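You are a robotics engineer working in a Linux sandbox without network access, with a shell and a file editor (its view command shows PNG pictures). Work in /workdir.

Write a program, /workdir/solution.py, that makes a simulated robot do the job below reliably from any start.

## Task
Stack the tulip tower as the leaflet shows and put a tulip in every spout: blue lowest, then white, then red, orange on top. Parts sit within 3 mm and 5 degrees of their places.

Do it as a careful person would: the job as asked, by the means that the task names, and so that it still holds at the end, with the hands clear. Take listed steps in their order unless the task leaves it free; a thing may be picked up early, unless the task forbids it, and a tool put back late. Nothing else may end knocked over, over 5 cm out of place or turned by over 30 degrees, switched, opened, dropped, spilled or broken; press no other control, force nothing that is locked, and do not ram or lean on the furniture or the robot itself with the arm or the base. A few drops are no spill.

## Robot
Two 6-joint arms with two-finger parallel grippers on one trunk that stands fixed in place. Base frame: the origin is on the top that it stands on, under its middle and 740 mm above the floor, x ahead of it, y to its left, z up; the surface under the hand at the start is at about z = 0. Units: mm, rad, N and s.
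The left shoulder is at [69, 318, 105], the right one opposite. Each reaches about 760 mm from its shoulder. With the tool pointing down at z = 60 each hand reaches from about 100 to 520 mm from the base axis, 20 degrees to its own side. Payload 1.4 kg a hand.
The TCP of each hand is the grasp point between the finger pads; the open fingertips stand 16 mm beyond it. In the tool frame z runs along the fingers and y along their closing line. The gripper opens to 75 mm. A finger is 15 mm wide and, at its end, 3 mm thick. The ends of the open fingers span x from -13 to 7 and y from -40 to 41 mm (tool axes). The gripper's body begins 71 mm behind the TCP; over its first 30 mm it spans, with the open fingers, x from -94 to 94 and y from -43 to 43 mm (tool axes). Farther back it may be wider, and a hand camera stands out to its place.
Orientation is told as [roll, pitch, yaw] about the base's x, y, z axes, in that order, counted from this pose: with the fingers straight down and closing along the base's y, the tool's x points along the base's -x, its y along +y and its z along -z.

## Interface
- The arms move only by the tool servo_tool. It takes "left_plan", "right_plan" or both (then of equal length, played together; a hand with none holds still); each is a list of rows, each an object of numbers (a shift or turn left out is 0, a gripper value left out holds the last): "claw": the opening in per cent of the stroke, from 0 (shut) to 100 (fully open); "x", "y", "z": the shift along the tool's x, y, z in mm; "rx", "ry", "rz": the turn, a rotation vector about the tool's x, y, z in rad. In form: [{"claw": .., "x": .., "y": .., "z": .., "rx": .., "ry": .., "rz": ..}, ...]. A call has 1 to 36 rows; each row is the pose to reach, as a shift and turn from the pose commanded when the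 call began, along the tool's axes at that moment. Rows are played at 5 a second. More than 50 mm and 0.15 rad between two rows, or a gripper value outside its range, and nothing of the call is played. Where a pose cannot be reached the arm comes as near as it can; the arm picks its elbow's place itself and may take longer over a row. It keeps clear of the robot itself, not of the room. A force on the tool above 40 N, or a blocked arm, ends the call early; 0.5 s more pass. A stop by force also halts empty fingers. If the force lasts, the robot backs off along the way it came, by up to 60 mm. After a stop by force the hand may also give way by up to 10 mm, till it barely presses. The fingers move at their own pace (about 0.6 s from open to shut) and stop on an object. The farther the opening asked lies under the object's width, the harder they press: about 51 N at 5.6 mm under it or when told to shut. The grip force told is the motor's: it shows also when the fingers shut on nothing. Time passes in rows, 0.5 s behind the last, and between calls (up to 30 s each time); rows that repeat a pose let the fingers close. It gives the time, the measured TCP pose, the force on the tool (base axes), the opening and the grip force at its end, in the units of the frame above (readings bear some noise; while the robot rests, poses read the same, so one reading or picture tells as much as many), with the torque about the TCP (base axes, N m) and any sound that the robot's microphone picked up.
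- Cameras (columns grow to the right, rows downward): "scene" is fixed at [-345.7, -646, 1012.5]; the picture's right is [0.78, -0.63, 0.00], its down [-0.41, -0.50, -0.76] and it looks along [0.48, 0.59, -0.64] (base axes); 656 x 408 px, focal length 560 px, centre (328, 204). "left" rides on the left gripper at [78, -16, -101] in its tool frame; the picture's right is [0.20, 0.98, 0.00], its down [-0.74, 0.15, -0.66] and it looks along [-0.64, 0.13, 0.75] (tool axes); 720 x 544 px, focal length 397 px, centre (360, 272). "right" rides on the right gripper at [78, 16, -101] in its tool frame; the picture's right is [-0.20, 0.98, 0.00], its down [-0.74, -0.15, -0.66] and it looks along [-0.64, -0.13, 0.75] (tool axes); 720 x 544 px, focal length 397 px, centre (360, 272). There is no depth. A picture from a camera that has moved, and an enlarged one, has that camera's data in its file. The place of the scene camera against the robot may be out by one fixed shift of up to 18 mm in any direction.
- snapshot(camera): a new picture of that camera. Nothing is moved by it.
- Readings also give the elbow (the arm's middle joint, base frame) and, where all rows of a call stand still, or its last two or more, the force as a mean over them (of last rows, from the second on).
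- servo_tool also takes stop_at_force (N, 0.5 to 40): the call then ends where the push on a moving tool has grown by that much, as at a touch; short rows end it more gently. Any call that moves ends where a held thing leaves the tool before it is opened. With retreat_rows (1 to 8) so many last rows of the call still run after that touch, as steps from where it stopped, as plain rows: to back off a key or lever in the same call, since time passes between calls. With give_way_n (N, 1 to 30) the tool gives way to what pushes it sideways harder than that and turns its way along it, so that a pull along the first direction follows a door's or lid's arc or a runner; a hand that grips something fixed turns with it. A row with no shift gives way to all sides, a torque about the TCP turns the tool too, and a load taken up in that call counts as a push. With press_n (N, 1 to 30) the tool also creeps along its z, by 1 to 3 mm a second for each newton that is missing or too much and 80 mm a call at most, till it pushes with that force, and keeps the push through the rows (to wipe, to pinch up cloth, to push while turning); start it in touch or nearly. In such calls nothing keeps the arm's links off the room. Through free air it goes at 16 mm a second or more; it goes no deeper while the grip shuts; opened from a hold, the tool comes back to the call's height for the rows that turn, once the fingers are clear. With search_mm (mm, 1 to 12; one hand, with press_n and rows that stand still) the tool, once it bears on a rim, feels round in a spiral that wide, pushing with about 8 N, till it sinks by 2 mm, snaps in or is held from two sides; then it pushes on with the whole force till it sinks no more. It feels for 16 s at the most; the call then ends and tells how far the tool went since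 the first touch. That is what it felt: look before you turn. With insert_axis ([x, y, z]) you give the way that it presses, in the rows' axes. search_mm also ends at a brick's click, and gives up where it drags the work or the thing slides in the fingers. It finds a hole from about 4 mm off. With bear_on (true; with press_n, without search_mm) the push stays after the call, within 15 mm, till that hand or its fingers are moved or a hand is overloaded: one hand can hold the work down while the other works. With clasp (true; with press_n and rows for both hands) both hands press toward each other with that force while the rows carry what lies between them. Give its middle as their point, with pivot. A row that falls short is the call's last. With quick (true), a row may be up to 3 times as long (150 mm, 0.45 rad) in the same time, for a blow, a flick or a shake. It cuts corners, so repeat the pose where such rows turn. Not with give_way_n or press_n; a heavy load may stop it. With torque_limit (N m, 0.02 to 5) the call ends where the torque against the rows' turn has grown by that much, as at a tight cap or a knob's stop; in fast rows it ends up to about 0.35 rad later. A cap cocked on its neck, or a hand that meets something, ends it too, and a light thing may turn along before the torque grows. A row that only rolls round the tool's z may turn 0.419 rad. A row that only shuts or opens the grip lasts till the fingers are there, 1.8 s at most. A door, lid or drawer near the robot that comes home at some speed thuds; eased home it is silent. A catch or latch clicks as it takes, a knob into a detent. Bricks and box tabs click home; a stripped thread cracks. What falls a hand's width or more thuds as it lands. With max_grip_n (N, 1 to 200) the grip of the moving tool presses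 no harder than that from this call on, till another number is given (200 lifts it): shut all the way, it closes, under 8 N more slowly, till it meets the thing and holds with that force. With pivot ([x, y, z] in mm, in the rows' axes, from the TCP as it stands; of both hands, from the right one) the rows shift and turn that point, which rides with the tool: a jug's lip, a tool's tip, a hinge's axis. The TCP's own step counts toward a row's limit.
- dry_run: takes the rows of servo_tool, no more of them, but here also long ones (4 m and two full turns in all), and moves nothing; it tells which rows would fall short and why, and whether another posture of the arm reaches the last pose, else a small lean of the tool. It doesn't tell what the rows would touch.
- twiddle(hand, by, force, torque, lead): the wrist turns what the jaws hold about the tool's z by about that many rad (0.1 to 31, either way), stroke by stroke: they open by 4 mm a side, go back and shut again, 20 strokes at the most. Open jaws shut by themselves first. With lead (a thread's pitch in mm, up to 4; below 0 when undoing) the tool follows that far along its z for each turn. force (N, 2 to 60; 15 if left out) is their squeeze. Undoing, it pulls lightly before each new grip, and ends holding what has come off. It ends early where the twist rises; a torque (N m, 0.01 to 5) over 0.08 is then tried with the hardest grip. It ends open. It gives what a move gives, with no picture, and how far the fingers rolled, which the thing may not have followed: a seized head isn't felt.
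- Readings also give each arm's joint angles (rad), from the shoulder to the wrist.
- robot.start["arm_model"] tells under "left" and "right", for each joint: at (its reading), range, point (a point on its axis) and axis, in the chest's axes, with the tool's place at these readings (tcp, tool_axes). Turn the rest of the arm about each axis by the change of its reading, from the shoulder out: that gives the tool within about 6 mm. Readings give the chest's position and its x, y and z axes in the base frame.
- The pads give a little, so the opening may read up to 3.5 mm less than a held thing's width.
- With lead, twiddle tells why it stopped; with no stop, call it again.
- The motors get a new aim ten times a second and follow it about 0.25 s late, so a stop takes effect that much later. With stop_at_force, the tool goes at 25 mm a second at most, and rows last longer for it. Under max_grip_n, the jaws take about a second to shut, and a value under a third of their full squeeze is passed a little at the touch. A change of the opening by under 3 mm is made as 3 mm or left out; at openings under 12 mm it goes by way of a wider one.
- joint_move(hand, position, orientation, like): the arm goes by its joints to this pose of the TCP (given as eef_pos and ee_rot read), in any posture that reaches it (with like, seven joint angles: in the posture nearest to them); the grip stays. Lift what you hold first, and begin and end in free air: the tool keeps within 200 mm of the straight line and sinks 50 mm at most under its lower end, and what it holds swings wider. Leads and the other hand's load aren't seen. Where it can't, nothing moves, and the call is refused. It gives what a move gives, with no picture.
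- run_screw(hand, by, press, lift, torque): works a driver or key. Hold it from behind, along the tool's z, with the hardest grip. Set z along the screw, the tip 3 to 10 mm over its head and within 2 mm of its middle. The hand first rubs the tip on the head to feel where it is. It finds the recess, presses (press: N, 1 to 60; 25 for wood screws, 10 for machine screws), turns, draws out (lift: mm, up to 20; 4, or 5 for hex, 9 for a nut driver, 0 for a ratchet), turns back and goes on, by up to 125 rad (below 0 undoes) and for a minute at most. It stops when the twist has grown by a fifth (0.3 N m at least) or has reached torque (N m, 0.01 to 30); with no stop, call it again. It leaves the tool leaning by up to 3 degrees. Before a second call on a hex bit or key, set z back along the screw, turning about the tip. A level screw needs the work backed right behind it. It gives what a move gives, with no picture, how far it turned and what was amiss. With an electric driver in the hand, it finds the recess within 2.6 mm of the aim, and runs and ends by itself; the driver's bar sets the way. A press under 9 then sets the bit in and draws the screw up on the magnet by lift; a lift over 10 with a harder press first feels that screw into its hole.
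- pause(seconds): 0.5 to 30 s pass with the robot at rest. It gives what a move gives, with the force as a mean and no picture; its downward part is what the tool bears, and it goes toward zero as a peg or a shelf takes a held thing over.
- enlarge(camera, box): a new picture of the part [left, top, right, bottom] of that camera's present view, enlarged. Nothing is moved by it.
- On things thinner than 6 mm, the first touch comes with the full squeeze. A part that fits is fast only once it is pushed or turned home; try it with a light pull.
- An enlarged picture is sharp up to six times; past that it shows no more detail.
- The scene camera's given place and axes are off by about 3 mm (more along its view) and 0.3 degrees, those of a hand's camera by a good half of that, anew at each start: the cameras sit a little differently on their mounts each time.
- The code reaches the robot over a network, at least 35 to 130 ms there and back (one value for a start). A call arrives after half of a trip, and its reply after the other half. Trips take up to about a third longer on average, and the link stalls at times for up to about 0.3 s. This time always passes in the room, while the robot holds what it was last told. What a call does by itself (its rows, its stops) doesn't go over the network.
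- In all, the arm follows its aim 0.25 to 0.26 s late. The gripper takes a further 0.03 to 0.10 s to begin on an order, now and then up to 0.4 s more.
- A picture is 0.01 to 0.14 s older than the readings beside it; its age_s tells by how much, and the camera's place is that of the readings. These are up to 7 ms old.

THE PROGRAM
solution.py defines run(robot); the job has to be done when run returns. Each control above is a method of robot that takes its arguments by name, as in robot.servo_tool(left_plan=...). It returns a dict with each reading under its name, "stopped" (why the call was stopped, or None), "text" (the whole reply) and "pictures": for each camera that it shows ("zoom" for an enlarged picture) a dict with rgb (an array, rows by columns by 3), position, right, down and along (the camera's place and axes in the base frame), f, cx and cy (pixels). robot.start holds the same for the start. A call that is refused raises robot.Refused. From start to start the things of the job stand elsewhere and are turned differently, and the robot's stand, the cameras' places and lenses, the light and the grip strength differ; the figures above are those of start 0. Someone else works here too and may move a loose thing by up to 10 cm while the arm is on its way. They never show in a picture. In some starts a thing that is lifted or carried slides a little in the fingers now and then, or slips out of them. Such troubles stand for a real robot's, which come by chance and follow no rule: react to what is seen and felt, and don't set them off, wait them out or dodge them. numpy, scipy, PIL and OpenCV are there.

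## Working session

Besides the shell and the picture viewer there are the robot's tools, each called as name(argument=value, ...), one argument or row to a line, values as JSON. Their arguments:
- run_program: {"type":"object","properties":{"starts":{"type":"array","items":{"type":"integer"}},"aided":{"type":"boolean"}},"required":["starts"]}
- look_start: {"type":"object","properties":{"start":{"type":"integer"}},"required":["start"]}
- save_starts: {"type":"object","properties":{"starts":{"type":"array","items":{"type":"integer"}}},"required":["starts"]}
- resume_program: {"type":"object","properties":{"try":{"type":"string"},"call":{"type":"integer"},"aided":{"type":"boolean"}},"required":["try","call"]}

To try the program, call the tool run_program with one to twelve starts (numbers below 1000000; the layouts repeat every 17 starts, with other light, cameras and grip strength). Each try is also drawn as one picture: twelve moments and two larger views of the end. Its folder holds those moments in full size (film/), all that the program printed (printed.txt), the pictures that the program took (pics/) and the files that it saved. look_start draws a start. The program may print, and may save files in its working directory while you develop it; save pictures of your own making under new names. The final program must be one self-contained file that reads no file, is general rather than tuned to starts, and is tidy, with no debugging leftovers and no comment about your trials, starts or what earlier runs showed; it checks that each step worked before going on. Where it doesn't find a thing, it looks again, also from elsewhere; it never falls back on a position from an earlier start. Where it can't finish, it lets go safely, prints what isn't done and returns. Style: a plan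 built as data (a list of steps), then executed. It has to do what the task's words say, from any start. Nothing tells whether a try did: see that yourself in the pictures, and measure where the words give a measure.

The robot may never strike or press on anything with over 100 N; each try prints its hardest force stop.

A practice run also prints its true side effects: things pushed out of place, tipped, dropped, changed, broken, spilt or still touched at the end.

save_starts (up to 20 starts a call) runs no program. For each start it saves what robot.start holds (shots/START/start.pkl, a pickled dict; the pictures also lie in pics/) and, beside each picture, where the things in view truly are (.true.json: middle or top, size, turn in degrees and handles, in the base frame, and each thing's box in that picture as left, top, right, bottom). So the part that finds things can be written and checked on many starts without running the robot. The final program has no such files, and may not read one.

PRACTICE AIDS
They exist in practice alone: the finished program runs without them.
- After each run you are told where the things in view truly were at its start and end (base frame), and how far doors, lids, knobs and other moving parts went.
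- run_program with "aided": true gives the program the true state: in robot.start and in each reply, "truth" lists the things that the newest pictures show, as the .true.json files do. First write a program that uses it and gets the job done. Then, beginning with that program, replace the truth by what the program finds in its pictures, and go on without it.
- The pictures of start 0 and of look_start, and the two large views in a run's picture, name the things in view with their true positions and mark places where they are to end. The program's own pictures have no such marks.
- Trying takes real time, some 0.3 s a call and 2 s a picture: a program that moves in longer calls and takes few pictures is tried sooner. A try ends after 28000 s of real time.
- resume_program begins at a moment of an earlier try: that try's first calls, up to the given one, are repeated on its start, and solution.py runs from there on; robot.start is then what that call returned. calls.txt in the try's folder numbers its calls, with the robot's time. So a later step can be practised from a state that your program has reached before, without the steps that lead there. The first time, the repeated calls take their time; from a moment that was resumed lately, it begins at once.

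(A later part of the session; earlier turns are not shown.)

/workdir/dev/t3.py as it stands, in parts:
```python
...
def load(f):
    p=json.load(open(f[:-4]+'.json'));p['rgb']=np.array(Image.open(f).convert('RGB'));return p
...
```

```bash
cd /workdir/dev && cat p4b_finding.py p5_kinematics.py p6_arm.py
```

```text
# ---------------------------------------------------------------- vision: finding things on the table

@dataclass(eq=False)
class Thing(Body):
    """A body of a kind. If it is seated, seat is its proper pose on the parent."""
    kind: Kind = None
    seat: np.ndarray = None
    play: np.ndarray = None


def standing(kind, pose, shift=2.0, turn=1.0):
    """A thing that rests on the table."""
    upright = abs(pose[2, 2]) > 0.99
    doubt = spread((shift, shift, 0.3 if upright else 1.5), (0.1, 0.1, turn) if upright else (2, 2, turn))
    if kind is LEAFLET:
        doubt += spread((0, 0, 2), (0.3, 1.5, 0))
    return Thing(pose, doubt, kind.shape, kind=kind, play=spread((0.6, 0.6, 0.2), (0.06, 0.06, 0.3)))


def leads(view, kind, spots, known):
    """The spots at which a kind's telltale paints show outside the known bodies, best first and well apart."""
    mask = np.zeros(view.size[::-1], np.uint8)
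    for body in known:
        for corners in body.shape.corners:
            points = place(body.pose, corners)
            if ((points - view.eye) @ view.pose[:3, 2]).min() > 5:
                cv2.fillConvexPoly(mask, cv2.convexHull(np.rint(view.project(points)).astype(np.int32)), 1)
    mask = cv2.dilate(mask, np.ones((5, 5), np.uint8))
    points = spots + EZ * {FULL_RACK: 100, LEAFLET: 130}.get(kind, 12 if kind.is_tulip else 30)
    points = points[view.shows(view.project(points))]
    pixels, strength = view.project(points), 1.0
    for paint, share in itertools.product(kind.telltales, (0.35, 0.7)):
        half = share * kind.shape.reach * view.scale(points)[:, None]
        (x0, y0), (x1, y1) = (np.clip(np.rint(pixels + way * half), 0, view.size).astype(int).T for way in (-1, 1))
        total = cv2.integral(view.paint[paint] * (1 - mask))
        strength = strength * np.maximum(total[y1, x1] - total[y0, x1] - total[y1, x0] + total[y0, x0], 0) / (
            4 * half[:, 0] ** 2)
    strength, found = np.atleast_1d(strength) ** 0.25, []
    while len(points) and strength.max() > 0.012 and len(found) < 8:
        found.append((strength.max(), points[strength.argmax()] * (1, 1, 0)))
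        strength = strength * (norm(points - points[strength.argmax()]) > max(0.8 * kind.shape.reach, 50))
    return found


def guesses(view, kind, spot, rests):
    """Poses of a kind near a spot, each with how well it lies on the picture's paints."""
    for rest in rests:
        whole = 360 // kind.turns if abs(rest[2, 2]) > 0.99 else 360
        for yaw in np.arange(-30, 31, 10) if kind is LEAFLET else np.arange(0, whole, 15):
            pose = spin(EZ * yaw * DEG) @ rest
            middle = spot + place(pose, kind.shape.middle) * EZ
            pose = shifted(pose, middle - place(pose, kind.shape.middle))
            edges = Edges(view, kind.shape, pose, Solids([(kind.shape, pose)]), 110)
            if len(edges.points):
                shift, score = best_shift(view, [edges], max(42, 0.55 * kind.shape.reach) * edges.scale)
                ray = view.rays(view.project(middle[None]) + shift)[0]
                if ray[2] < -0.1:
                    yield score, shifted(pose, view.eye + ray * (middle - view.eye)[2] / ray[2] - middle)


def recognise(view, kinds, spot, known, fallen):
    """The thing of one of the kinds that fits best near a spot, and the share of its edges that show."""
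    camera, view.camera = view.camera, Body(view.pose)
    results = [(0, None)]
    for kind in kinds:
        options = guesses(view, kind, spot, kind.rests if fallen else kind.rests[:1])
        for _, pose in sorted(options, key=lambda option: -option[0])[:4 if fallen else 2]:
            thing = standing(kind, pose, 0.06 * kind.shape.reach, 8)
            fit = Fit([(view, [thing])], known, (0, 8, 6, 4, 3, 2, 1.5))
            results.append((fit.share() * ramp(fit.expected(), 20, 80), thing))
    view.camera = camera
    return max(results, key=lambda result: result[0])


# ---------------------------------------------------------------- the arms' build

SIDES = {"left": 1, "right": -1}
JOINTS = [0, 1, 3, 4, 5, 6]
SHOULDER = np.array([60, 300, 105.0])
UPPER_ARM, FOREARM, WRIST = 264.0, np.array([245, 0, 60.0]), 74.0
LINK_STEPS = np.array([(0, 0, 0), (20, 0, 0), (0, 0, UPPER_ARM), FOREARM, (WRIST, 0, 0), (0, 0, 0)])
LINK_AXES = [2, 1, 1, 1, 2, 0]
TOOL = frame((166.3, 0, -44), rot(EY * np.pi / 2))
JOINT_ZERO = np.array([0, 0, np.pi / 2, 0, np.pi / 2, 0])


def joint_signs(side):
    """From the joint readings to angles about the links' own axes."""
    return np.array([-side, 1, 1, 1, side, -side])


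def link_frames(side, angles):
    """For rows of six angles: the frames of the six links, and that of the tool."""
    angles = np.atleast_2d(angles)
    pose, frames = frame(SHOULDER * [1, side, 1]), []
    for k, axis in enumerate(LINK_AXES):
        i, j = (axis + 1) % 3, (axis + 2) % 3
        step = np.tile(frame(LINK_STEPS[k]), (len(angles), 1, 1))
        step[:, i, i] = step[:, j, j] = np.cos(angles[:, k])
        step[:, j, i], step[:, i, j] = np.sin(angles[:, k]), -np.sin(angles[:, k])
        pose = pose @ step
        frames.append(pose)
    return np.stack(frames + [pose @ TOOL], 1)


def link_angles(side, poses):
    """The elbow-up angles for rows of tool poses; NaN where out of reach."""
    wrist = np.reshape(poses, (-1, 4, 4)) @ inv(TOOL)
    x, y, z = (wrist[:, :3, 3] - SHOULDER * [1, side, 1]).T
    swing = np.arctan2(y, x)
    turn = rot(-swing[:, None] * EZ) @ wrist[:, :3, :3]
    pitch, yaw = np.arctan2(-turn[:, 2, 0], turn[:, 0, 0]), np.arcsin(np.clip(turn[:, 1, 0], -1, 1))
    roll = np.arctan2(-turn[:, 1, 2], turn[:, 1, 1])
    out, up = np.hypot(x, y) - LINK_STEPS[1, 0] - WRIST * np.cos(pitch), z + WRIST * np.sin(pitch)
    length = norm(FOREARM)
    cos = (out ** 2 + up ** 2 - UPPER_ARM ** 2 - length ** 2) / (2 * UPPER_ARM * length)
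    bend = np.arccos(np.where(abs(cos) <= 1, cos, np.nan))
    shoulder = np.arctan2(out, up) - np.arctan2(length * np.sin(bend), UPPER_ARM + length * np.cos(bend))
    elbow = bend + np.arctan2(FOREARM[2], FOREARM[0]) - np.pi / 2
    return np.stack([swing, shoulder, elbow, pitch - shoulder - elbow, yaw, roll], 1)


def plain_shape(boxes=(), rods=()):
    """A dark shape from boxes (low, high) and rods (start, end, radius); the rods are its beads."""
    shape = Shape()
    for low, high in boxes:
        shape.box(low, high, BLACK, bevel=None)
    for start, end, radius in rods:
        length = norm(np.subtract(end, start))
        shape.lathe(along(start, np.subtract(end, start)), [(-0.5 * radius, radius, BLACK),
                                                            (length + 0.5 * radius, radius, BLACK)], outlined=False)
        shape.string(start, end, radius * 1.08)
    return shape


def finger_shape():
    """One finger, its pad at y = 0 and its back toward +y."""
    shape = Shape()
    rows = [(16, -4, 2.5), (-17, -35, 7), (-36, -53, 14.5), (-52, -80, 21), (-56, -94, 21), (-68, -94, 21)]
    for pair in zip(rows, rows[1:]):
        shape.hull([(x, y, z) for z, back, thick in pair for x in (back, 7) for y in (0, thick)], BLACK)
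    heights, backs, thicks = np.array(rows[::-1]).T
    for z in (14, 7, -1, -10, -20, -32, -45, -58):
        back, radius = np.interp(z, heights, backs), np.interp(z, heights, thicks) / 2
        shape.string((back + radius, radius, z), (7 - radius, radius, z), radius, max(2.2 * radius, 8))
    return shape.done()


def hand_shape(side):
    camera = np.array([88, -17 * side, -110])
    shape = plain_shape([((-94, -40, -88), (8, 40, -66)), (camera - (13, 13, 14), camera + (13, 13, 14))],
                        [((-43, 0, -104), (-43, 0, -175), 29), ((-18, -4 * side, -122), (72, -14 * side, -114), 5)])
    for y in (-28, -9, 9, 28):
        shape.string((-82, y, -77), (-4, y, -77), 14, 20)
    shape.string((-80, 0, -98), (-80, 0, -98), 18)
    shape.string(camera, camera, 17)
    return shape.done()


FINGER, MIRRORED = finger_shape(), np.diag([1.0, -1, 1, 1])
HANDS = {side: hand_shape(side) for side in SIDES.values()}
LINKS = {1: plain_shape(rods=[((0, 0, 70), (0, 0, 190), 36), ((0, -22, 264), (0, 22, 264), 38)]).done(),
         2: plain_shape(rods=[((20, 0, 45), (225, 0, 60), 35)]).done(),
         3: plain_shape(rods=[((0, 0, 0), (45, 0, 10), 36), ((74, 0, 35), (74, 0, 72), 31)]).done()}
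PEDESTAL = plain_shape([((-45, -48, -105), (55, 48, 40)), ((-42, -100, -105), (36, 100, -101))]).done()
MAST = plain_shape(rods=[((0, 0, 0), (0, 0, 35), 46), ((-14, 0, 60), (-162, 0, 534), 24),
                         ((-162, 0, 534), (-162, 0, 740), 28)]).done()


def arm_shapes(side, frames, gap):
    """The arm's shapes at their poses, for one row of link frames."""
    tool = frames[6]
    return ([(shape, frames[link]) for link, shape in LINKS.items()] + [(HANDS[side], tool)]
            + [(FINGER, tool @ frame(EY * gap / 2)), (FINGER, tool @ MIRRORED @ frame(EY * gap / 2))])


# ---------------------------------------------------------------- an arm: where it truly is, and how to move it

class Trouble(Exception):
    """Something is not as the step expects it."""


TOOL_DOWN = np.diag([-1.0, 1, -1])
USUAL_ANGLES = np.array([0, 0.3, -0.3, 0.7, 0, 0])
SAFE_ANGLES = np.array([(-2, -2, -1.15, -2, -1.35, -3), (2, 2, 2, 2, 1.35, 3)])
FRICTION_LEAD = np.array([6, 13, 14, 14, 12, 10]) / 1000
JERK = 0.002
JOINT_SETS = np.array(list(itertools.product((0, 1), repeat=6)))[1:]
ERROR_SIZES = np.r_[[3 * DEG] * 6, [0.008] * 6, [0.006] * 6, [0.0015] * 6,
                    10, 10, 5, [0.3 * DEG] * 3, [2.5] * 3, [0.2 * DEG] * 3, [1.2] * 3, [0.25 * DEG] * 3]
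OFFSETS, GAINS, BOWS, BACKLASH, STAND, WRIST_FIT, LOCAL = (slice(k, k + 6) for k in range(0, 42, 6))


def step_pose(step):
    return frame(step[..., :3], rot(step[..., 3:]))


def pose_step(pose):
    return np.concatenate([pose[..., :3, 3], rotvec(pose[..., :3, :3])], -1)


class Arm:
    """One arm. It learns the errors of its readings from its camera and leads its joints past their friction.

    Motor angles are those that are read and commanded; angles and poses are the true ones.
    """

    def __init__(self, robot, name):
        self.robot, self.name, self.side = robot, name, SIDES[name]
        ranges = np.array(robot.start["arm_model"][name]["range"])[JOINTS]
        self.limits = np.sort((ranges.T - JOINT_ZERO) * joint_signs(self.side), 0)
        self.errors, self.doubt = np.zeros(len(ERROR_SIZES)), np.diag(ERROR_SIZES ** 2)
        self.errors[BACKLASH] = -0.0012
        self.way, self.sag, self.slack = np.zeros(6), np.zeros(6), FRICTION_LEAD.copy()
        self.tool = Body(self.told_pose(robot.start), pivot=np.zeros(3))
        self.camera = Body(inv(self.tool.local) @ camera_pose(robot.start["pictures"][name]), parent=self.tool)
        self.lens = robot.start["pictures"][name]
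        self.motors = self.aim = link_angles(self.side, self.tool.local)[0]
        self.load = None
        self.read(robot.start)

    def told_pose(self, reply):
        turn = Rotation.from_euler("xyz", reply[self.name + "_ee_rot"]).as_matrix()
        return frame(reply[self.name + "_eef_pos"], turn @ TOOL_DOWN)

    def bend(self, motors, way, errors):
        out = motors - USUAL_ANGLES
        return errors[..., OFFSETS] + (errors[..., GAINS] + errors[..., BOWS] * out) * out + errors[..., BACKLASH] * way

    def motors_for(self, angles, way=0):
        return angles - self.bend(angles - self.errors[OFFSETS], way, self.errors)

    def frames(self, angles, errors=None):
        errors = self.errors if errors is None else errors
        frames = step_pose(errors[..., STAND])[..., None, :, :] @ link_frames(self.side, angles)
        frames[:, 6] = frames[:, 6] @ step_pose(errors[..., WRIST_FIT] + errors[..., LOCAL])
        return frames

    def solve(self, poses, margin=0.0):
        """The angles for tool poses; NaN where they are out of reach or within margin of a joint's stop."""
        hand = step_pose(self.errors[WRIST_FIT] + self.errors[LOCAL])
        angles = link_angles(self.side, inv(step_pose(self.errors[STAND])) @ poses @ inv(hand))
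        angles[~(self.leeway(angles) > margin)] = np.nan
        return angles

    def leeway(self, angles):
        """How far the nearest stop is; the arm's dead points count as stops."""
        motors = self.motors_for(angles)
        low, high = np.maximum(self.limits[0], SAFE_ANGLES[0]), np.minimum(self.limits[1], SAFE_ANGLES[1])
        pitch = np.cumsum(motors[..., 1:4], -1)
        out = (LINK_STEPS[1, 0] + UPPER_ARM * np.sin(pitch[..., 0]) + FOREARM[0] * np.cos(pitch[..., 1])
               + FOREARM[2] * np.sin(pitch[..., 1]) + WRIST * np.cos(pitch[..., 2]))
        return np.minimum(np.minimum(motors - low, high - motors).min(-1) - 0.02, (out - 55) / 200)

    def read(self, reply):
        motors = link_angles(self.side, self.told_pose(reply))[0]
        keep = np.ones(len(ERROR_SIZES))
        keep[LOCAL] = np.exp(-norm(motors - self.motors) / 0.3)
        self.errors = self.errors * keep
        self.doubt = self.doubt * np.outer(keep, keep) + np.diag((1 - keep ** 2) * ERROR_SIZES ** 2)
        self.motors, self.gap = motors, reply[self.name + "_finger_gap"]
        self.predict()

    def predict(self):
        tries = self.errors + np.r_[[0 * ERROR_SIZES], np.diag(ERROR_SIZES) * 1e-3]
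        angles = self.motors + self.bend(self.motors, self.way, tries)
        frames = self.frames(angles, tries)
        self.angles, self.links, tools = angles[0], frames[0], frames[:, 6]
        steps = np.c_[tools[1:, :3, 3] - tools[0, :3, 3], rotvec(tools[1:, :3, :3] @ tools[0, :3, :3].T)]
        self.effects = steps.T / (ERROR_SIZES * 1e-3)
        self.tool.local, self.tool.doubt = tools[0], self.effects @ self.doubt @ self.effects.T

    def learn(self):
        """Takes over what a fit has found out about the tool's pose."""
        found, expected = self.tool.local, self.effects @ self.doubt @ self.effects.T
        gain = self.doubt @ self.effects.T @ np.linalg.inv(expected)
        self.doubt = self.doubt - gain @ (expected - self.tool.doubt) @ gain.T
        for _ in range(2):
            self.errors = self.errors + gain @ offset(self.links[6], found, self.links[6, :3, 3])
            self.predict()

    def shapes(self, links=None):
        links = self.links if links is None else links
        return arm_shapes(self.side, links, self.gap)

    def take_command(self):
        """Makes the commanded pose known, by a joint move to where the hand is."""
        pose = link_frames(self.side, self.motors)[0, 6]
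        self.aim, self.way, self.sag = self.motors, np.zeros(6), np.zeros(6)
        like = np.insert(self.motors * joint_signs(self.side) + JOINT_ZERO, 2, 0)
        turn = Rotation.from_matrix(pose[:3, :3] @ TOOL_DOWN).as_euler("xyz")
        with contextlib.suppress(self.robot.Refused):
            self.robot.joint_move(hand=self.name, position=pose[:3, 3].tolist(), orientation=turn.tolist(),
                                  like=like.tolist())
        self.read(self.robot.pause(seconds=0.5))

    def play(self, aims, opening=None, **options):
        """Plays rows of commanded motor angles, with more put between those that lie too far apart."""
        ends = np.r_[[self.aim], aims]
        poses = link_frames(self.side, ends)[:, 6]
        steps = pose_step(inv(poses[:-1]) @ poses[1:])
        counts = np.maximum(norm(steps[:, :3]) / 46, norm(steps[:, 3:]) / 0.135).astype(int) + 2
        aims = np.concatenate([np.linspace(*pair)[1:] for pair in zip(ends, ends[1:], counts)])
        for first in range(0, len(aims), 36):
            batch = aims[first:first + 36]
            poses = link_frames(self.side, np.r_[[self.aim], batch])[:, 6]
            rows = [dict(zip(("x", "y", "z", "rx", "ry", "rz"), row))
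                    for row in pose_step(inv(poses[0]) @ poses[1:]).tolist()]
            if opening is not None:
                rows = [dict(row, claw=float(np.clip(opening / OPEN_GAP * 100, 0, 100))) for row in rows]
            reply = self.robot.servo_tool(**{self.name + "_plan": rows}, **options)
            self.aim = batch[-1]
            self.read(reply)
            if reply["stopped"]:
                self.take_command()
                raise Trouble(f"the {self.name} arm stopped: {reply['stopped']}")

    def drive(self, path, opening=None, extra=0.0, free=True):
        """Goes through rows of angles with each moving motor ahead by its friction, and ends without that lead."""
        path = np.where(abs(path - self.angles).max(0) > 0.0015, path, self.angles)
        motors, ways, reached, way = [], [], self.angles, np.zeros(6)
        for angles in path:
            going = abs(angles - reached) > 0.001
            way, reached = np.where(going, np.sign(angles - reached), way), np.where(going, angles, reached)
            self.way = np.where(going, way, self.way)
            motors.append(self.motors_for(reached, self.way))
            ways.append(way)
        aims = [self.motors + 0.6 * ways[0] * self.slack] + list(motors + np.array(ways) * (self.slack + extra))
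        far = abs(motors[-1] - self.motors).max() > 0.15
        self.play(np.array(aims + aims[-1:] * 2 + motors[-1:]) + self.sag, opening)
        if free:
            short = np.clip(motors[-1] - self.motors, -0.015, 0.015) * abs(way) + way * extra
            self.sag = self.sag + (0.35 if far else 0.15) * short
            self.slack = np.clip(self.slack + 0.1 * short * way, 0.4 * FRICTION_LEAD, 2 * FRICTION_LEAD)

    def settle(self, pose, point, axis, tolerance):
        """Trims the tool toward a pose with the few joints that help most, as the joints move by jerks.

        What counts is the error at a point, most of all across an axis.
        """
        weights = np.zeros((6, 6))
        weights[:3] = (np.eye(3) - 0.5 * np.outer(axis, axis)) @ self.tool.lever(point[None])[0]
        weights[3:, 3:] = 40 * np.eye(3)
        owed = np.zeros(6)
        for _ in range(8):
            error = weights @ offset(self.tool.pose, pose, self.tool.anchor)
            if norm(error) < tolerance:
                break
            effects = weights @ self.effects[:, OFFSETS] * JOINT_SETS[:, None]
            changes = np.linalg.pinv(effects) @ error
            left = norm(error - (effects @ changes[..., None])[..., 0]) ** 2
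            costs = left + np.sum((JERK * effects) ** 2, (1, 2)) + np.sum((15 * changes) ** 2, 1)
            change, before = changes[costs.argmin()], self.angles
            self.drive((before + change)[None], extra=np.maximum(owed * np.sign(change), 0))
            owed = np.where(abs(self.angles - before) < 0.5 * abs(change), owed + 0.002 * np.sign(change), 0)
        return norm(weights @ offset(self.tool.pose, pose, self.tool.anchor))

    def line(self, start, end, step):
        change = offset(start, end, start[:3, 3])
        count = int(max(norm(change[:3]), 250 * norm(change[3:])) / step) + 1
        return self.solve(np.array([blend(start, end, (k + 1) / count) for k in range(count)]))

    def glide(self, pose, step=5.0):
        """Moves the tool straight to a pose, step mm a row."""
        path = self.line(self.tool.pose, pose, step)
        if np.isnan(path).any():
            raise Trouble(f"the {self.name} arm can't reach")
        self.drive(path)
```

```bash
cd /workdir/dev && cat p7_paths.py x3.py dv.py t4.py; cat /workdir/mont.py
```

```text
# ---------------------------------------------------------------- clearance and paths

LEVERS = np.array([380, 400, 330, 240, 190, 110.0])
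WORK_AREA = np.array([(-260, -700, 0), (740, 800, 900)])
FIXTURES = [(MAST, np.eye(4))] + [(PEDESTAL, frame(SHOULDER * [1, side, 1])) for side in SIDES.values()]
ROOM = 28.0


def travel(a, b):
    """About how far the hand's parts go between two sets of angles."""
    return norm((a - b) * LEVERS)


class Space:
    """The clearance of one arm, with its fingers at an opening and perhaps a load, from obstacles."""

    def __init__(self, arm, obstacles, opening, load=None):
        self.arm, self.solids = arm, Solids(obstacles)
        jaw = frame(EY * opening / 2)
        carried = [(HANDS[arm.side], np.eye(4), 2), (FINGER, jaw, 0), (FINGER, MIRRORED @ jaw, 0)]
        carried += [(*load, 0)] if load else []
        self.beads = {link: LINKS[link].beads + (0, 0, 0, 4) for link in (2, 3)}
        self.beads[6] = np.concatenate([np.c_[place(pose, shape.beads[:, :3]), shape.beads[:, 3] + spare]
                                        for shape, pose, spare in carried])
        self.radii = np.concatenate([beads[:, 3] for beads in self.beads.values()])

    def clearance(self, angles, most=60.0):
        frames = self.arm.frames(angles)

        def put(link, beads):
            return beads[:, :3] @ frames[:, link, :3, :3].transpose(0, 2, 1) + frames[:, link, None, :3, 3]

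        points = np.concatenate([put(link, beads) for link, beads in self.beads.items()], 1)
        gaps = self.solids.distance(points.reshape(-1, 3), np.tile(self.radii + most, len(points)))
        gaps = np.minimum(gaps.reshape(len(points), -1), np.minimum(points - WORK_AREA[0], WORK_AREA[1] - points).min(2))
        upper, hand = put(1, LINKS[1].beads), points[:, -len(self.beads[6]):]
        own = norm(hand[:, :, None] - upper[:, None]) - self.beads[6][:, 3:] - LINKS[1].beads[:, 3]
        return np.minimum((gaps - self.radii).min(1), own.min((1, 2)))

    def route(self, start, goal, rng):
        """Corners of a clear path. It asks for less room near ends that are themselves tight."""
        ends = np.array([start, goal])
        given = self.clearance(ends)
        given = np.minimum(0.7 * given, given - 1.5)

        def roomy(rows, room):
            needed = np.minimum(room, np.min(given + 0.15 * travel(rows[:, None], ends), 1))
            return self.clearance(rows, room + 1) >= needed

        for room, count in ((ROOM, 0), (ROOM, 50), (0.7 * ROOM, 120), (0.4 * ROOM, 250)):
            nodes = start + (goal - start) * rng.choice([0, 0, 0.3, 0.5, 0.7, 1, 1], (count, 1))
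            nodes += (rng.normal(size=(count, 6)) + (0, -1, 0, 0, 0, 0)) * rng.uniform(15, 130, (count, 1)) / LEVERS
            nodes = nodes[self.arm.leeway(nodes) > 0.03]
            nodes = np.r_[ends, nodes[roomy(nodes, room)] if len(nodes) else nodes]
            costs, checked = travel(nodes[:, None], nodes) + 60, set()
            for _ in range(1 + count):
                before = csgraph.dijkstra(costs, indices=1, return_predecessors=True)[1]
                if before[0] < 0:
                    break
                corners = [0]
                while corners[-1] != 1:
                    corners.append(before[corners[-1]])
                for a, b in zip(corners, corners[1:]):
                    if (a, b) not in checked:
                        if not roomy(np.linspace(nodes[a], nodes[b], int(costs[a, b] / 22) + 2), room).all():
                            costs[a, b] = costs[b, a] = 0
                            break
                        checked.add((a, b))
                else:
                    return nodes[corners]
        raise Trouble(f"no clear way for the {self.arm.name} arm")

    def pace(self, corners):
        """Rows along the corners: slow near them and near obstacles."""
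        rows = []
        for start, end in zip(corners, corners[1:]):
            length = travel(start, end)
            marks = np.linspace(0, length, int(length / 25) + 2)
            gaps = self.clearance(np.linspace(start, end, len(marks)))
            done = 0.0
            while done < length:
                ease = 8 + 0.7 * min(done, length - done)
                done = min(length, done + np.clip(min(ease, 1.2 * np.interp(done + 10, marks, gaps)), 8, 45))
                rows.append(start + (end - start) * done / length)
        return np.array(rows or corners[-1:])


def sight_poses(arm, target):
    """Angles at which the hand's camera sees a target, beside the fingers."""
    mount = arm.camera.local
    gaze = mount[:3, :3] @ rot(EX * 17 * DEG)[:, 2]
    across = unit(np.cross(EY, gaze))
    own = frame(mount[:3, 3], np.c_[across, np.cross(gaze, across), gaze])
    bearing = np.arctan2(*(target - SHOULDER * [1, arm.side, 1])[1::-1])
    grid = np.array(list(itertools.product(np.arange(-75, 76, 15) * DEG + bearing, np.arange(20, 101, 16) * DEG,
                                           (-50 * DEG, 0, 50 * DEG), (240, 310, 400, 520, 660))))
    turns = rot(grid[:, :1] * EZ) @ rot(-grid[:, 1:2] * EY) @ TOOL_DOWN @ rot(grid[:, 2:3] * EZ)
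    angles = arm.solve(frame(target - grid[:, 3:] * turns[:, :, 2], turns) @ inv(own), 0.08)
    return angles[~np.isnan(angles[:, 0])]


def rest_poses(arm):
    """Angles with the arm folded and the hand high."""
    postures = [(-0.75, 0.15, 1.1), (-0.45, -0.15, 1.15), (-0.5, 0.05, 1.2), (-0.75, 0.4, 0.8)]
    return np.array([(arm.side * swing, *posture, 0, 0) for swing in np.linspace(-0.5, 1.7, 12) for posture in postures])


def run(robot):
    import pickle
    rng=np.random.default_rng(0);log=[]
    FOG=[(plain_shape([((110,-700,0),(740,800,135)),((510,-700,0),(740,800,290))]).done(),np.eye(4))]
    arms={n:Arm(robot,n) for n in SIDES}
    sv=View(robot.start['pictures']['scene'])
    spots=np.array([(x,y,40.) for x in range(90,580,35) for y in range(-520,660,35)])
    def other(a): return [b for b in arms.values() if b is not a][0]
    def go(a,q):
        sp=Space(a,FOG+FIXTURES+other(a).shapes(),75);a.drive(sp.pace(sp.route(a.angles,q,rng)))
    for a in arms.values():
        a.take_command();T=a.tool.pose;out=unit((T[:3,3]-SHOULDER*[1,a.side,1])*[1,1,0])
        a.glide(nudged(T,np.r_[0,0,70,np.cross(out,EZ)*.25],T[:3,3]),12)
        a.glide(nudged(T,np.r_[-40*out+170*EZ,np.cross(out,EZ)*.75],T[:3,3]),25)
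    best={}
    for a in arms.values():
        Q=rest_poses(a);rays=unit(spots-sv.eye)
        hid=[np.isfinite(Solids(a.shapes(f)).cast(sv.eye,rays)[0]).sum() for f in a.frames(Q)]
        best[a]=Q[np.argmin(hid)];go(a,best[a])
    def bl(): return [(a.side,a.links.copy(),a.gap) for a in arms.values()]
    log.append(('scene',robot.snapshot(camera='scene')['pictures']['scene'],bl()))
    px=sv.project(spots);sc=sv.f/norm(spots-sv.eye);todo=sv.shows(px)
    while todo.sum()>3:
        half=sv.size/2*np.minimum(sc[:,None]/1.1,1);mid=np.clip(px,half,sv.size-1-half)
        lo,hi=mid-half,mid+half;pad=(45*sc)[None,:,None]
        inside=((px[None]>np.where(lo<2,-99,lo)[:,None]+pad)&(px[None]<np.where(hi>sv.size-3,9999,hi)[:,None]-pad)).all(2)&todo
        k=(inside@(1+(norm(px-px[todo].mean(0))/60)**2)).argmax();todo&=~inside[k]
        log.append(('tile',robot.enlarge(camera='scene',box=[int(v) for v in (*lo[k],*hi[k])])['pictures']['zoom'],bl()))
    for a in arms.values():
        for tg in ([330,130,30],[330,100+330*a.side,40],[200,130-50*a.side,30]):
            tg=np.array(tg,float);S=sight_poses(a,tg);sp=Space(a,FOG+FIXTURES+other(a).shapes(),75)
            if len(S): S=S[sp.clearance(S)>20]
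            if not len(S): print('none',tg);continue
            eye=(a.frames(S)[:,6]@a.camera.local)[:,:3,3];k=(norm(eye-tg)+600*(1+unit(tg-eye)[:,2])).argmin()
            go(a,S[k]);log.append((a.name,robot.snapshot(camera=a.name)['pictures'][a.name],bl(),a.motors,a.way))
        go(a,best[a])
    print(len(log))
    pickle.dump((robot.start,log),open('log.pkl','wb'))
import glob,pickle,json,time,sys
from PIL import Image
for f in sorted(glob.glob('/workdir/dev/p[0-9]*_*.py'),key=lambda f:f.replace('_','!')): exec(compile(open(f).read(),f,'exec'))
np.set_printoptions(precision=2,suppress=True,linewidth=200)
def draw(view,items,others=(),sc=1,gain=1):
    im=cv2.resize(np.clip(view.rgb*gain,0,255).astype(np.uint8),None,fx=sc,fy=sc,interpolation=cv2.INTER_CUBIC)
    S=Solids(list(items)+list(others))
    for sh,po in items:
        e=Edges(view,sh,po,S,3000)
        for p,w in zip(e.pixels,e.weights):
            cv2.circle(im,tuple(np.rint(((p+.5)*sc-.5)*16).astype(int)),12,(0,255,0) if w>.5 else (255,0,255),-1,cv2.LINE_AA,4)
    return im
def sheet(ims,out='/tmp/a.png',cols=3,scale=1):
    ims=[cv2.resize(i,None,fx=scale,fy=scale,interpolation=cv2.INTER_AREA) for i in ims]
    h=max(i.shape[0] for i in ims);w=max(i.shape[1] for i in ims);rows=(len(ims)+cols-1)//cols
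    W=np.zeros((h*rows,w*cols,3),np.uint8)
    for k,i in enumerate(ims): W[k//cols*h:k//cols*h+i.shape[0],k%cols*w:k%cols*w+i.shape[1]]=i
    Image.fromarray(W).save(out)

def wire(view,items,im=None,gain=1):
    im=np.clip(255*(view.rgb/255)**gain,0,255).astype(np.uint8).copy() if im is None else im
    for sh,po in items:
        for c in sh.corners:
            P=place(po,c)
            if ((P-view.eye)@view.pose[:3,2]).min()<5: continue
            cv2.polylines(im,[cv2.convexHull(np.rint(view.project(P)).astype(np.int32))],True,(0,255,0),1)
    return im
def loadpic(f):
    p=json.load(open(f[:-4]+'.json'));p['rgb']=np.array(Image.open(f).convert('RGB'));return p
def fixed(p,name='scene'): return View(name,p,Body(camera_pose(p)))
from dv import *
for k in (LARGE,MEDIUM,SMALL,SPIRE,SOME_TULIP): print(k.name,[round(np.degrees(np.arccos(p[2,2]))) for p in k.rests],k.shape.reach)
spots=np.array([(x,y,0.) for x in range(80,720,15) for y in range(-600,760,15)])
known=[Body(p,shape=s) for s,p in FIXTURES]
for d in sorted(glob.glob('../runs/015_*')):
    s=d.split('start')[1];T=json.load(open(f'../shots/{s}/pics/000_scene.true.json'))['things']
    wide=fixed(loadpic(sorted(glob.glob(d+'/pics/*scene.png'))[-1]));tiles=[fixed(loadpic(f)) for f in sorted(glob.glob(d+'/pics/*zoom.png'))]
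    kn=list(known);print('==',s)
    def tile(sp): return min(tiles,key=lambda v:np.max(abs(v.project(sp+30*EZ)-v.size/2)/v.size))
    for kinds,n in (([LEAFLET],1),([FULL_RACK],2),([PLINTH,LARGE,MEDIUM,SMALL,SPIRE],5)):
        tried=[];got=0
        for it in range(n+3):
            L=[l for l in leads(wide,kinds[min(3,len(kinds)-1)],spots,kn) if all(norm(l[1]-t)>45 for t in tried)]
            if not L or got==n: break
            st,sp=L[0];tried.append(sp);t=time.time()
            sh,th=recognise(wide if kinds[0] is LEAFLET else tile(sp),kinds,sp,kn,False)
            near=min(T[:4],key=lambda x:norm(x['centre'][:2]-sp[:2]))
            print('  %.3f'%st,sp[:2],'%.2f'%sh,th and (th.kind.name,th.pose[:2,3].round(),round(np.degrees(rotvec(th.pose[:3,:3])[2]))),(near['name'][:9],near['centre'][:2],near['yaw']%90) if norm(near['centre'][:2]-sp[:2])<70 else '','%.1fs'%(time.time()-t))
            if sh>.35: kn.append(th);got+=1
import sys
from PIL import Image
def mont(files,out,cols=2,scale=1.0):
    ims=[Image.open(f).convert('RGB') for f in files]
    ims=[i.resize((int(i.width*scale),int(i.height*scale)),Image.LANCZOS) for i in ims]
    w=max(i.width for i in ims);h=max(i.height for i in ims)
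    rows=(len(ims)+cols-1)//cols
    W=Image.new('RGB',(w*cols,h*rows))
    for k,i in enumerate(ims): W.paste(i,((k%cols)*w,(k//cols)*h))
    W.save(out)
if __name__=='__main__':
    mont(sys.argv[4:],sys.argv[1],int(sys.argv[2]),float(sys.argv[3]))
```

View /workdir/start0/pics/000_scene.png

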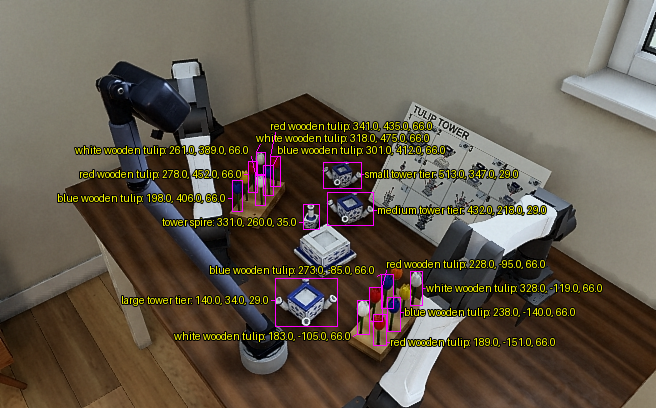

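```bash
cd /workdir && python -c "
import json
T=json.load(open('shots/7/pics/000_scene.true.json'))
print(T.keys())
for t in T['things'][:6]: print(t)
"; ls runs | tail -15; cat runs/015_start0/calls.txt | head -30 | cut -c1-160; python -c "
import pickle
s=pickle.load(open('shots/0/start.pkl','rb'))
print(s.keys()); print(s['arm_model']['left']['range'])
"
```

```text
dict_keys(['time_s', 'things'])
{'name': 'large tower tier', 'centre': [193.0, 143.0, 29.0], 'size': [104.0, 104.0, 58.0], 'yaw': -20.0, 'tilt': 0, 'foot_top_z': [0.0, 58.0], 'box': [317, 186, 350, 218]}
{'name': 'medium tower tier', 'centre': [229.0, 457.0, 29.0], 'size': [96.0, 96.0, 58.0], 'yaw': 39.0, 'tilt': 0, 'foot_top_z': [0.0, 58.0], 'box': [206, 255, 251, 289]}
{'name': 'small tower tier', 'centre': [114.0, 457.0, 31.0], 'size': [88.0, 88.0, 58.0], 'yaw': -137.0, 'tilt': 47, 'foot_top_z': [-21.0, 82.0], 'box': [252, 274, 286, 318]}
{'name': 'tower spire', 'centre': [122.0, -141.0, 35.0], 'size': [33.0, 33.0, 70.0], 'yaw': -133.0, 'tilt': 0, 'foot_top_z': [0.0, 70.0], 'box': [397, 149, 412, 173]}
{'name': 'blue wooden tulip', 'centre': [129.0, 626.0, 66.0], 'size': [25.0, 24.0, 115.0], 'yaw': -97.0, 'tilt': 2, 'foot_top_z': [8.0, 124.0], 'box': [193, 316, 208, 349]}
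{'name': 'blue wooden tulip', 'centre': [306.0, 10.0, 66.0], 'size': [25.0, 24.0, 115.0], 'yaw': -91.0, 'tilt': 2, 'foot_top_z': [8.0, 124.0], 'box': [316, 135, 326, 165]}
012_start0
013_start0
014_start1
015_start0
015_start1
015_start2
015_start22
015_start27
015_start28
015_start3
015_start38
015_start6
015_start7
015_start8
015_start9
1 0.8 s joint_move
2 1.9 s pause
3 4.4 s servo_tool
4 7.0 s servo_tool
5 7.7 s joint_move
6 8.8 s pause
7 11.3 s servo_tool
8 13.7 s servo_tool
9 17.2 s servo_tool
10 20.2 s servo_tool
11 20.2 s snapshot
12 20.3 s enlarge
13 20.4 s enlarge
14 20.4 s enlarge
15 20.5 s enlarge
16 20.6 s enlarge
17 20.6 s enlarge
18 20.7 s enlarge
19 26.9 s servo_tool
20 26.9 s snapshot
21 34.7 s servo_tool
22 38.1 s servo_tool
23 38.1 s snapshot
24 43.5 s servo_tool
25 43.6 s snapshot
26 48.8 s servo_tool
27 53.8 s servo_tool
28 53.8 s snapshot
29 58.2 s servo_tool
30 58.3 s snapshot
dict_keys(['stopped', 'text', 'time_s', 'left_eef_pos', 'left_ee_rot', 'left_wrist_force', 'left_ft_torque', 'left_finger_gap', 'left_gripper_force', 'left_joint angles', 'left_elbow', 'right_eef_pos', 'right_ee_rot', 'right_wrist_force', 'right_ft_torque', 'right_finger_gap', 'right_gripper_force', 'right_joint angles', 'right_elbow', 'chest position', 'chest axes', 'pictures', 'arm_model'])
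[[-2.58309, 3.01942], [-1.53589, 2.05949], [0.0, 0.0], [0.03491, 3.05433], [-1.53589, 1.53589], [0.03491, 3.10669], [-2.05949, 2.05949]]
```

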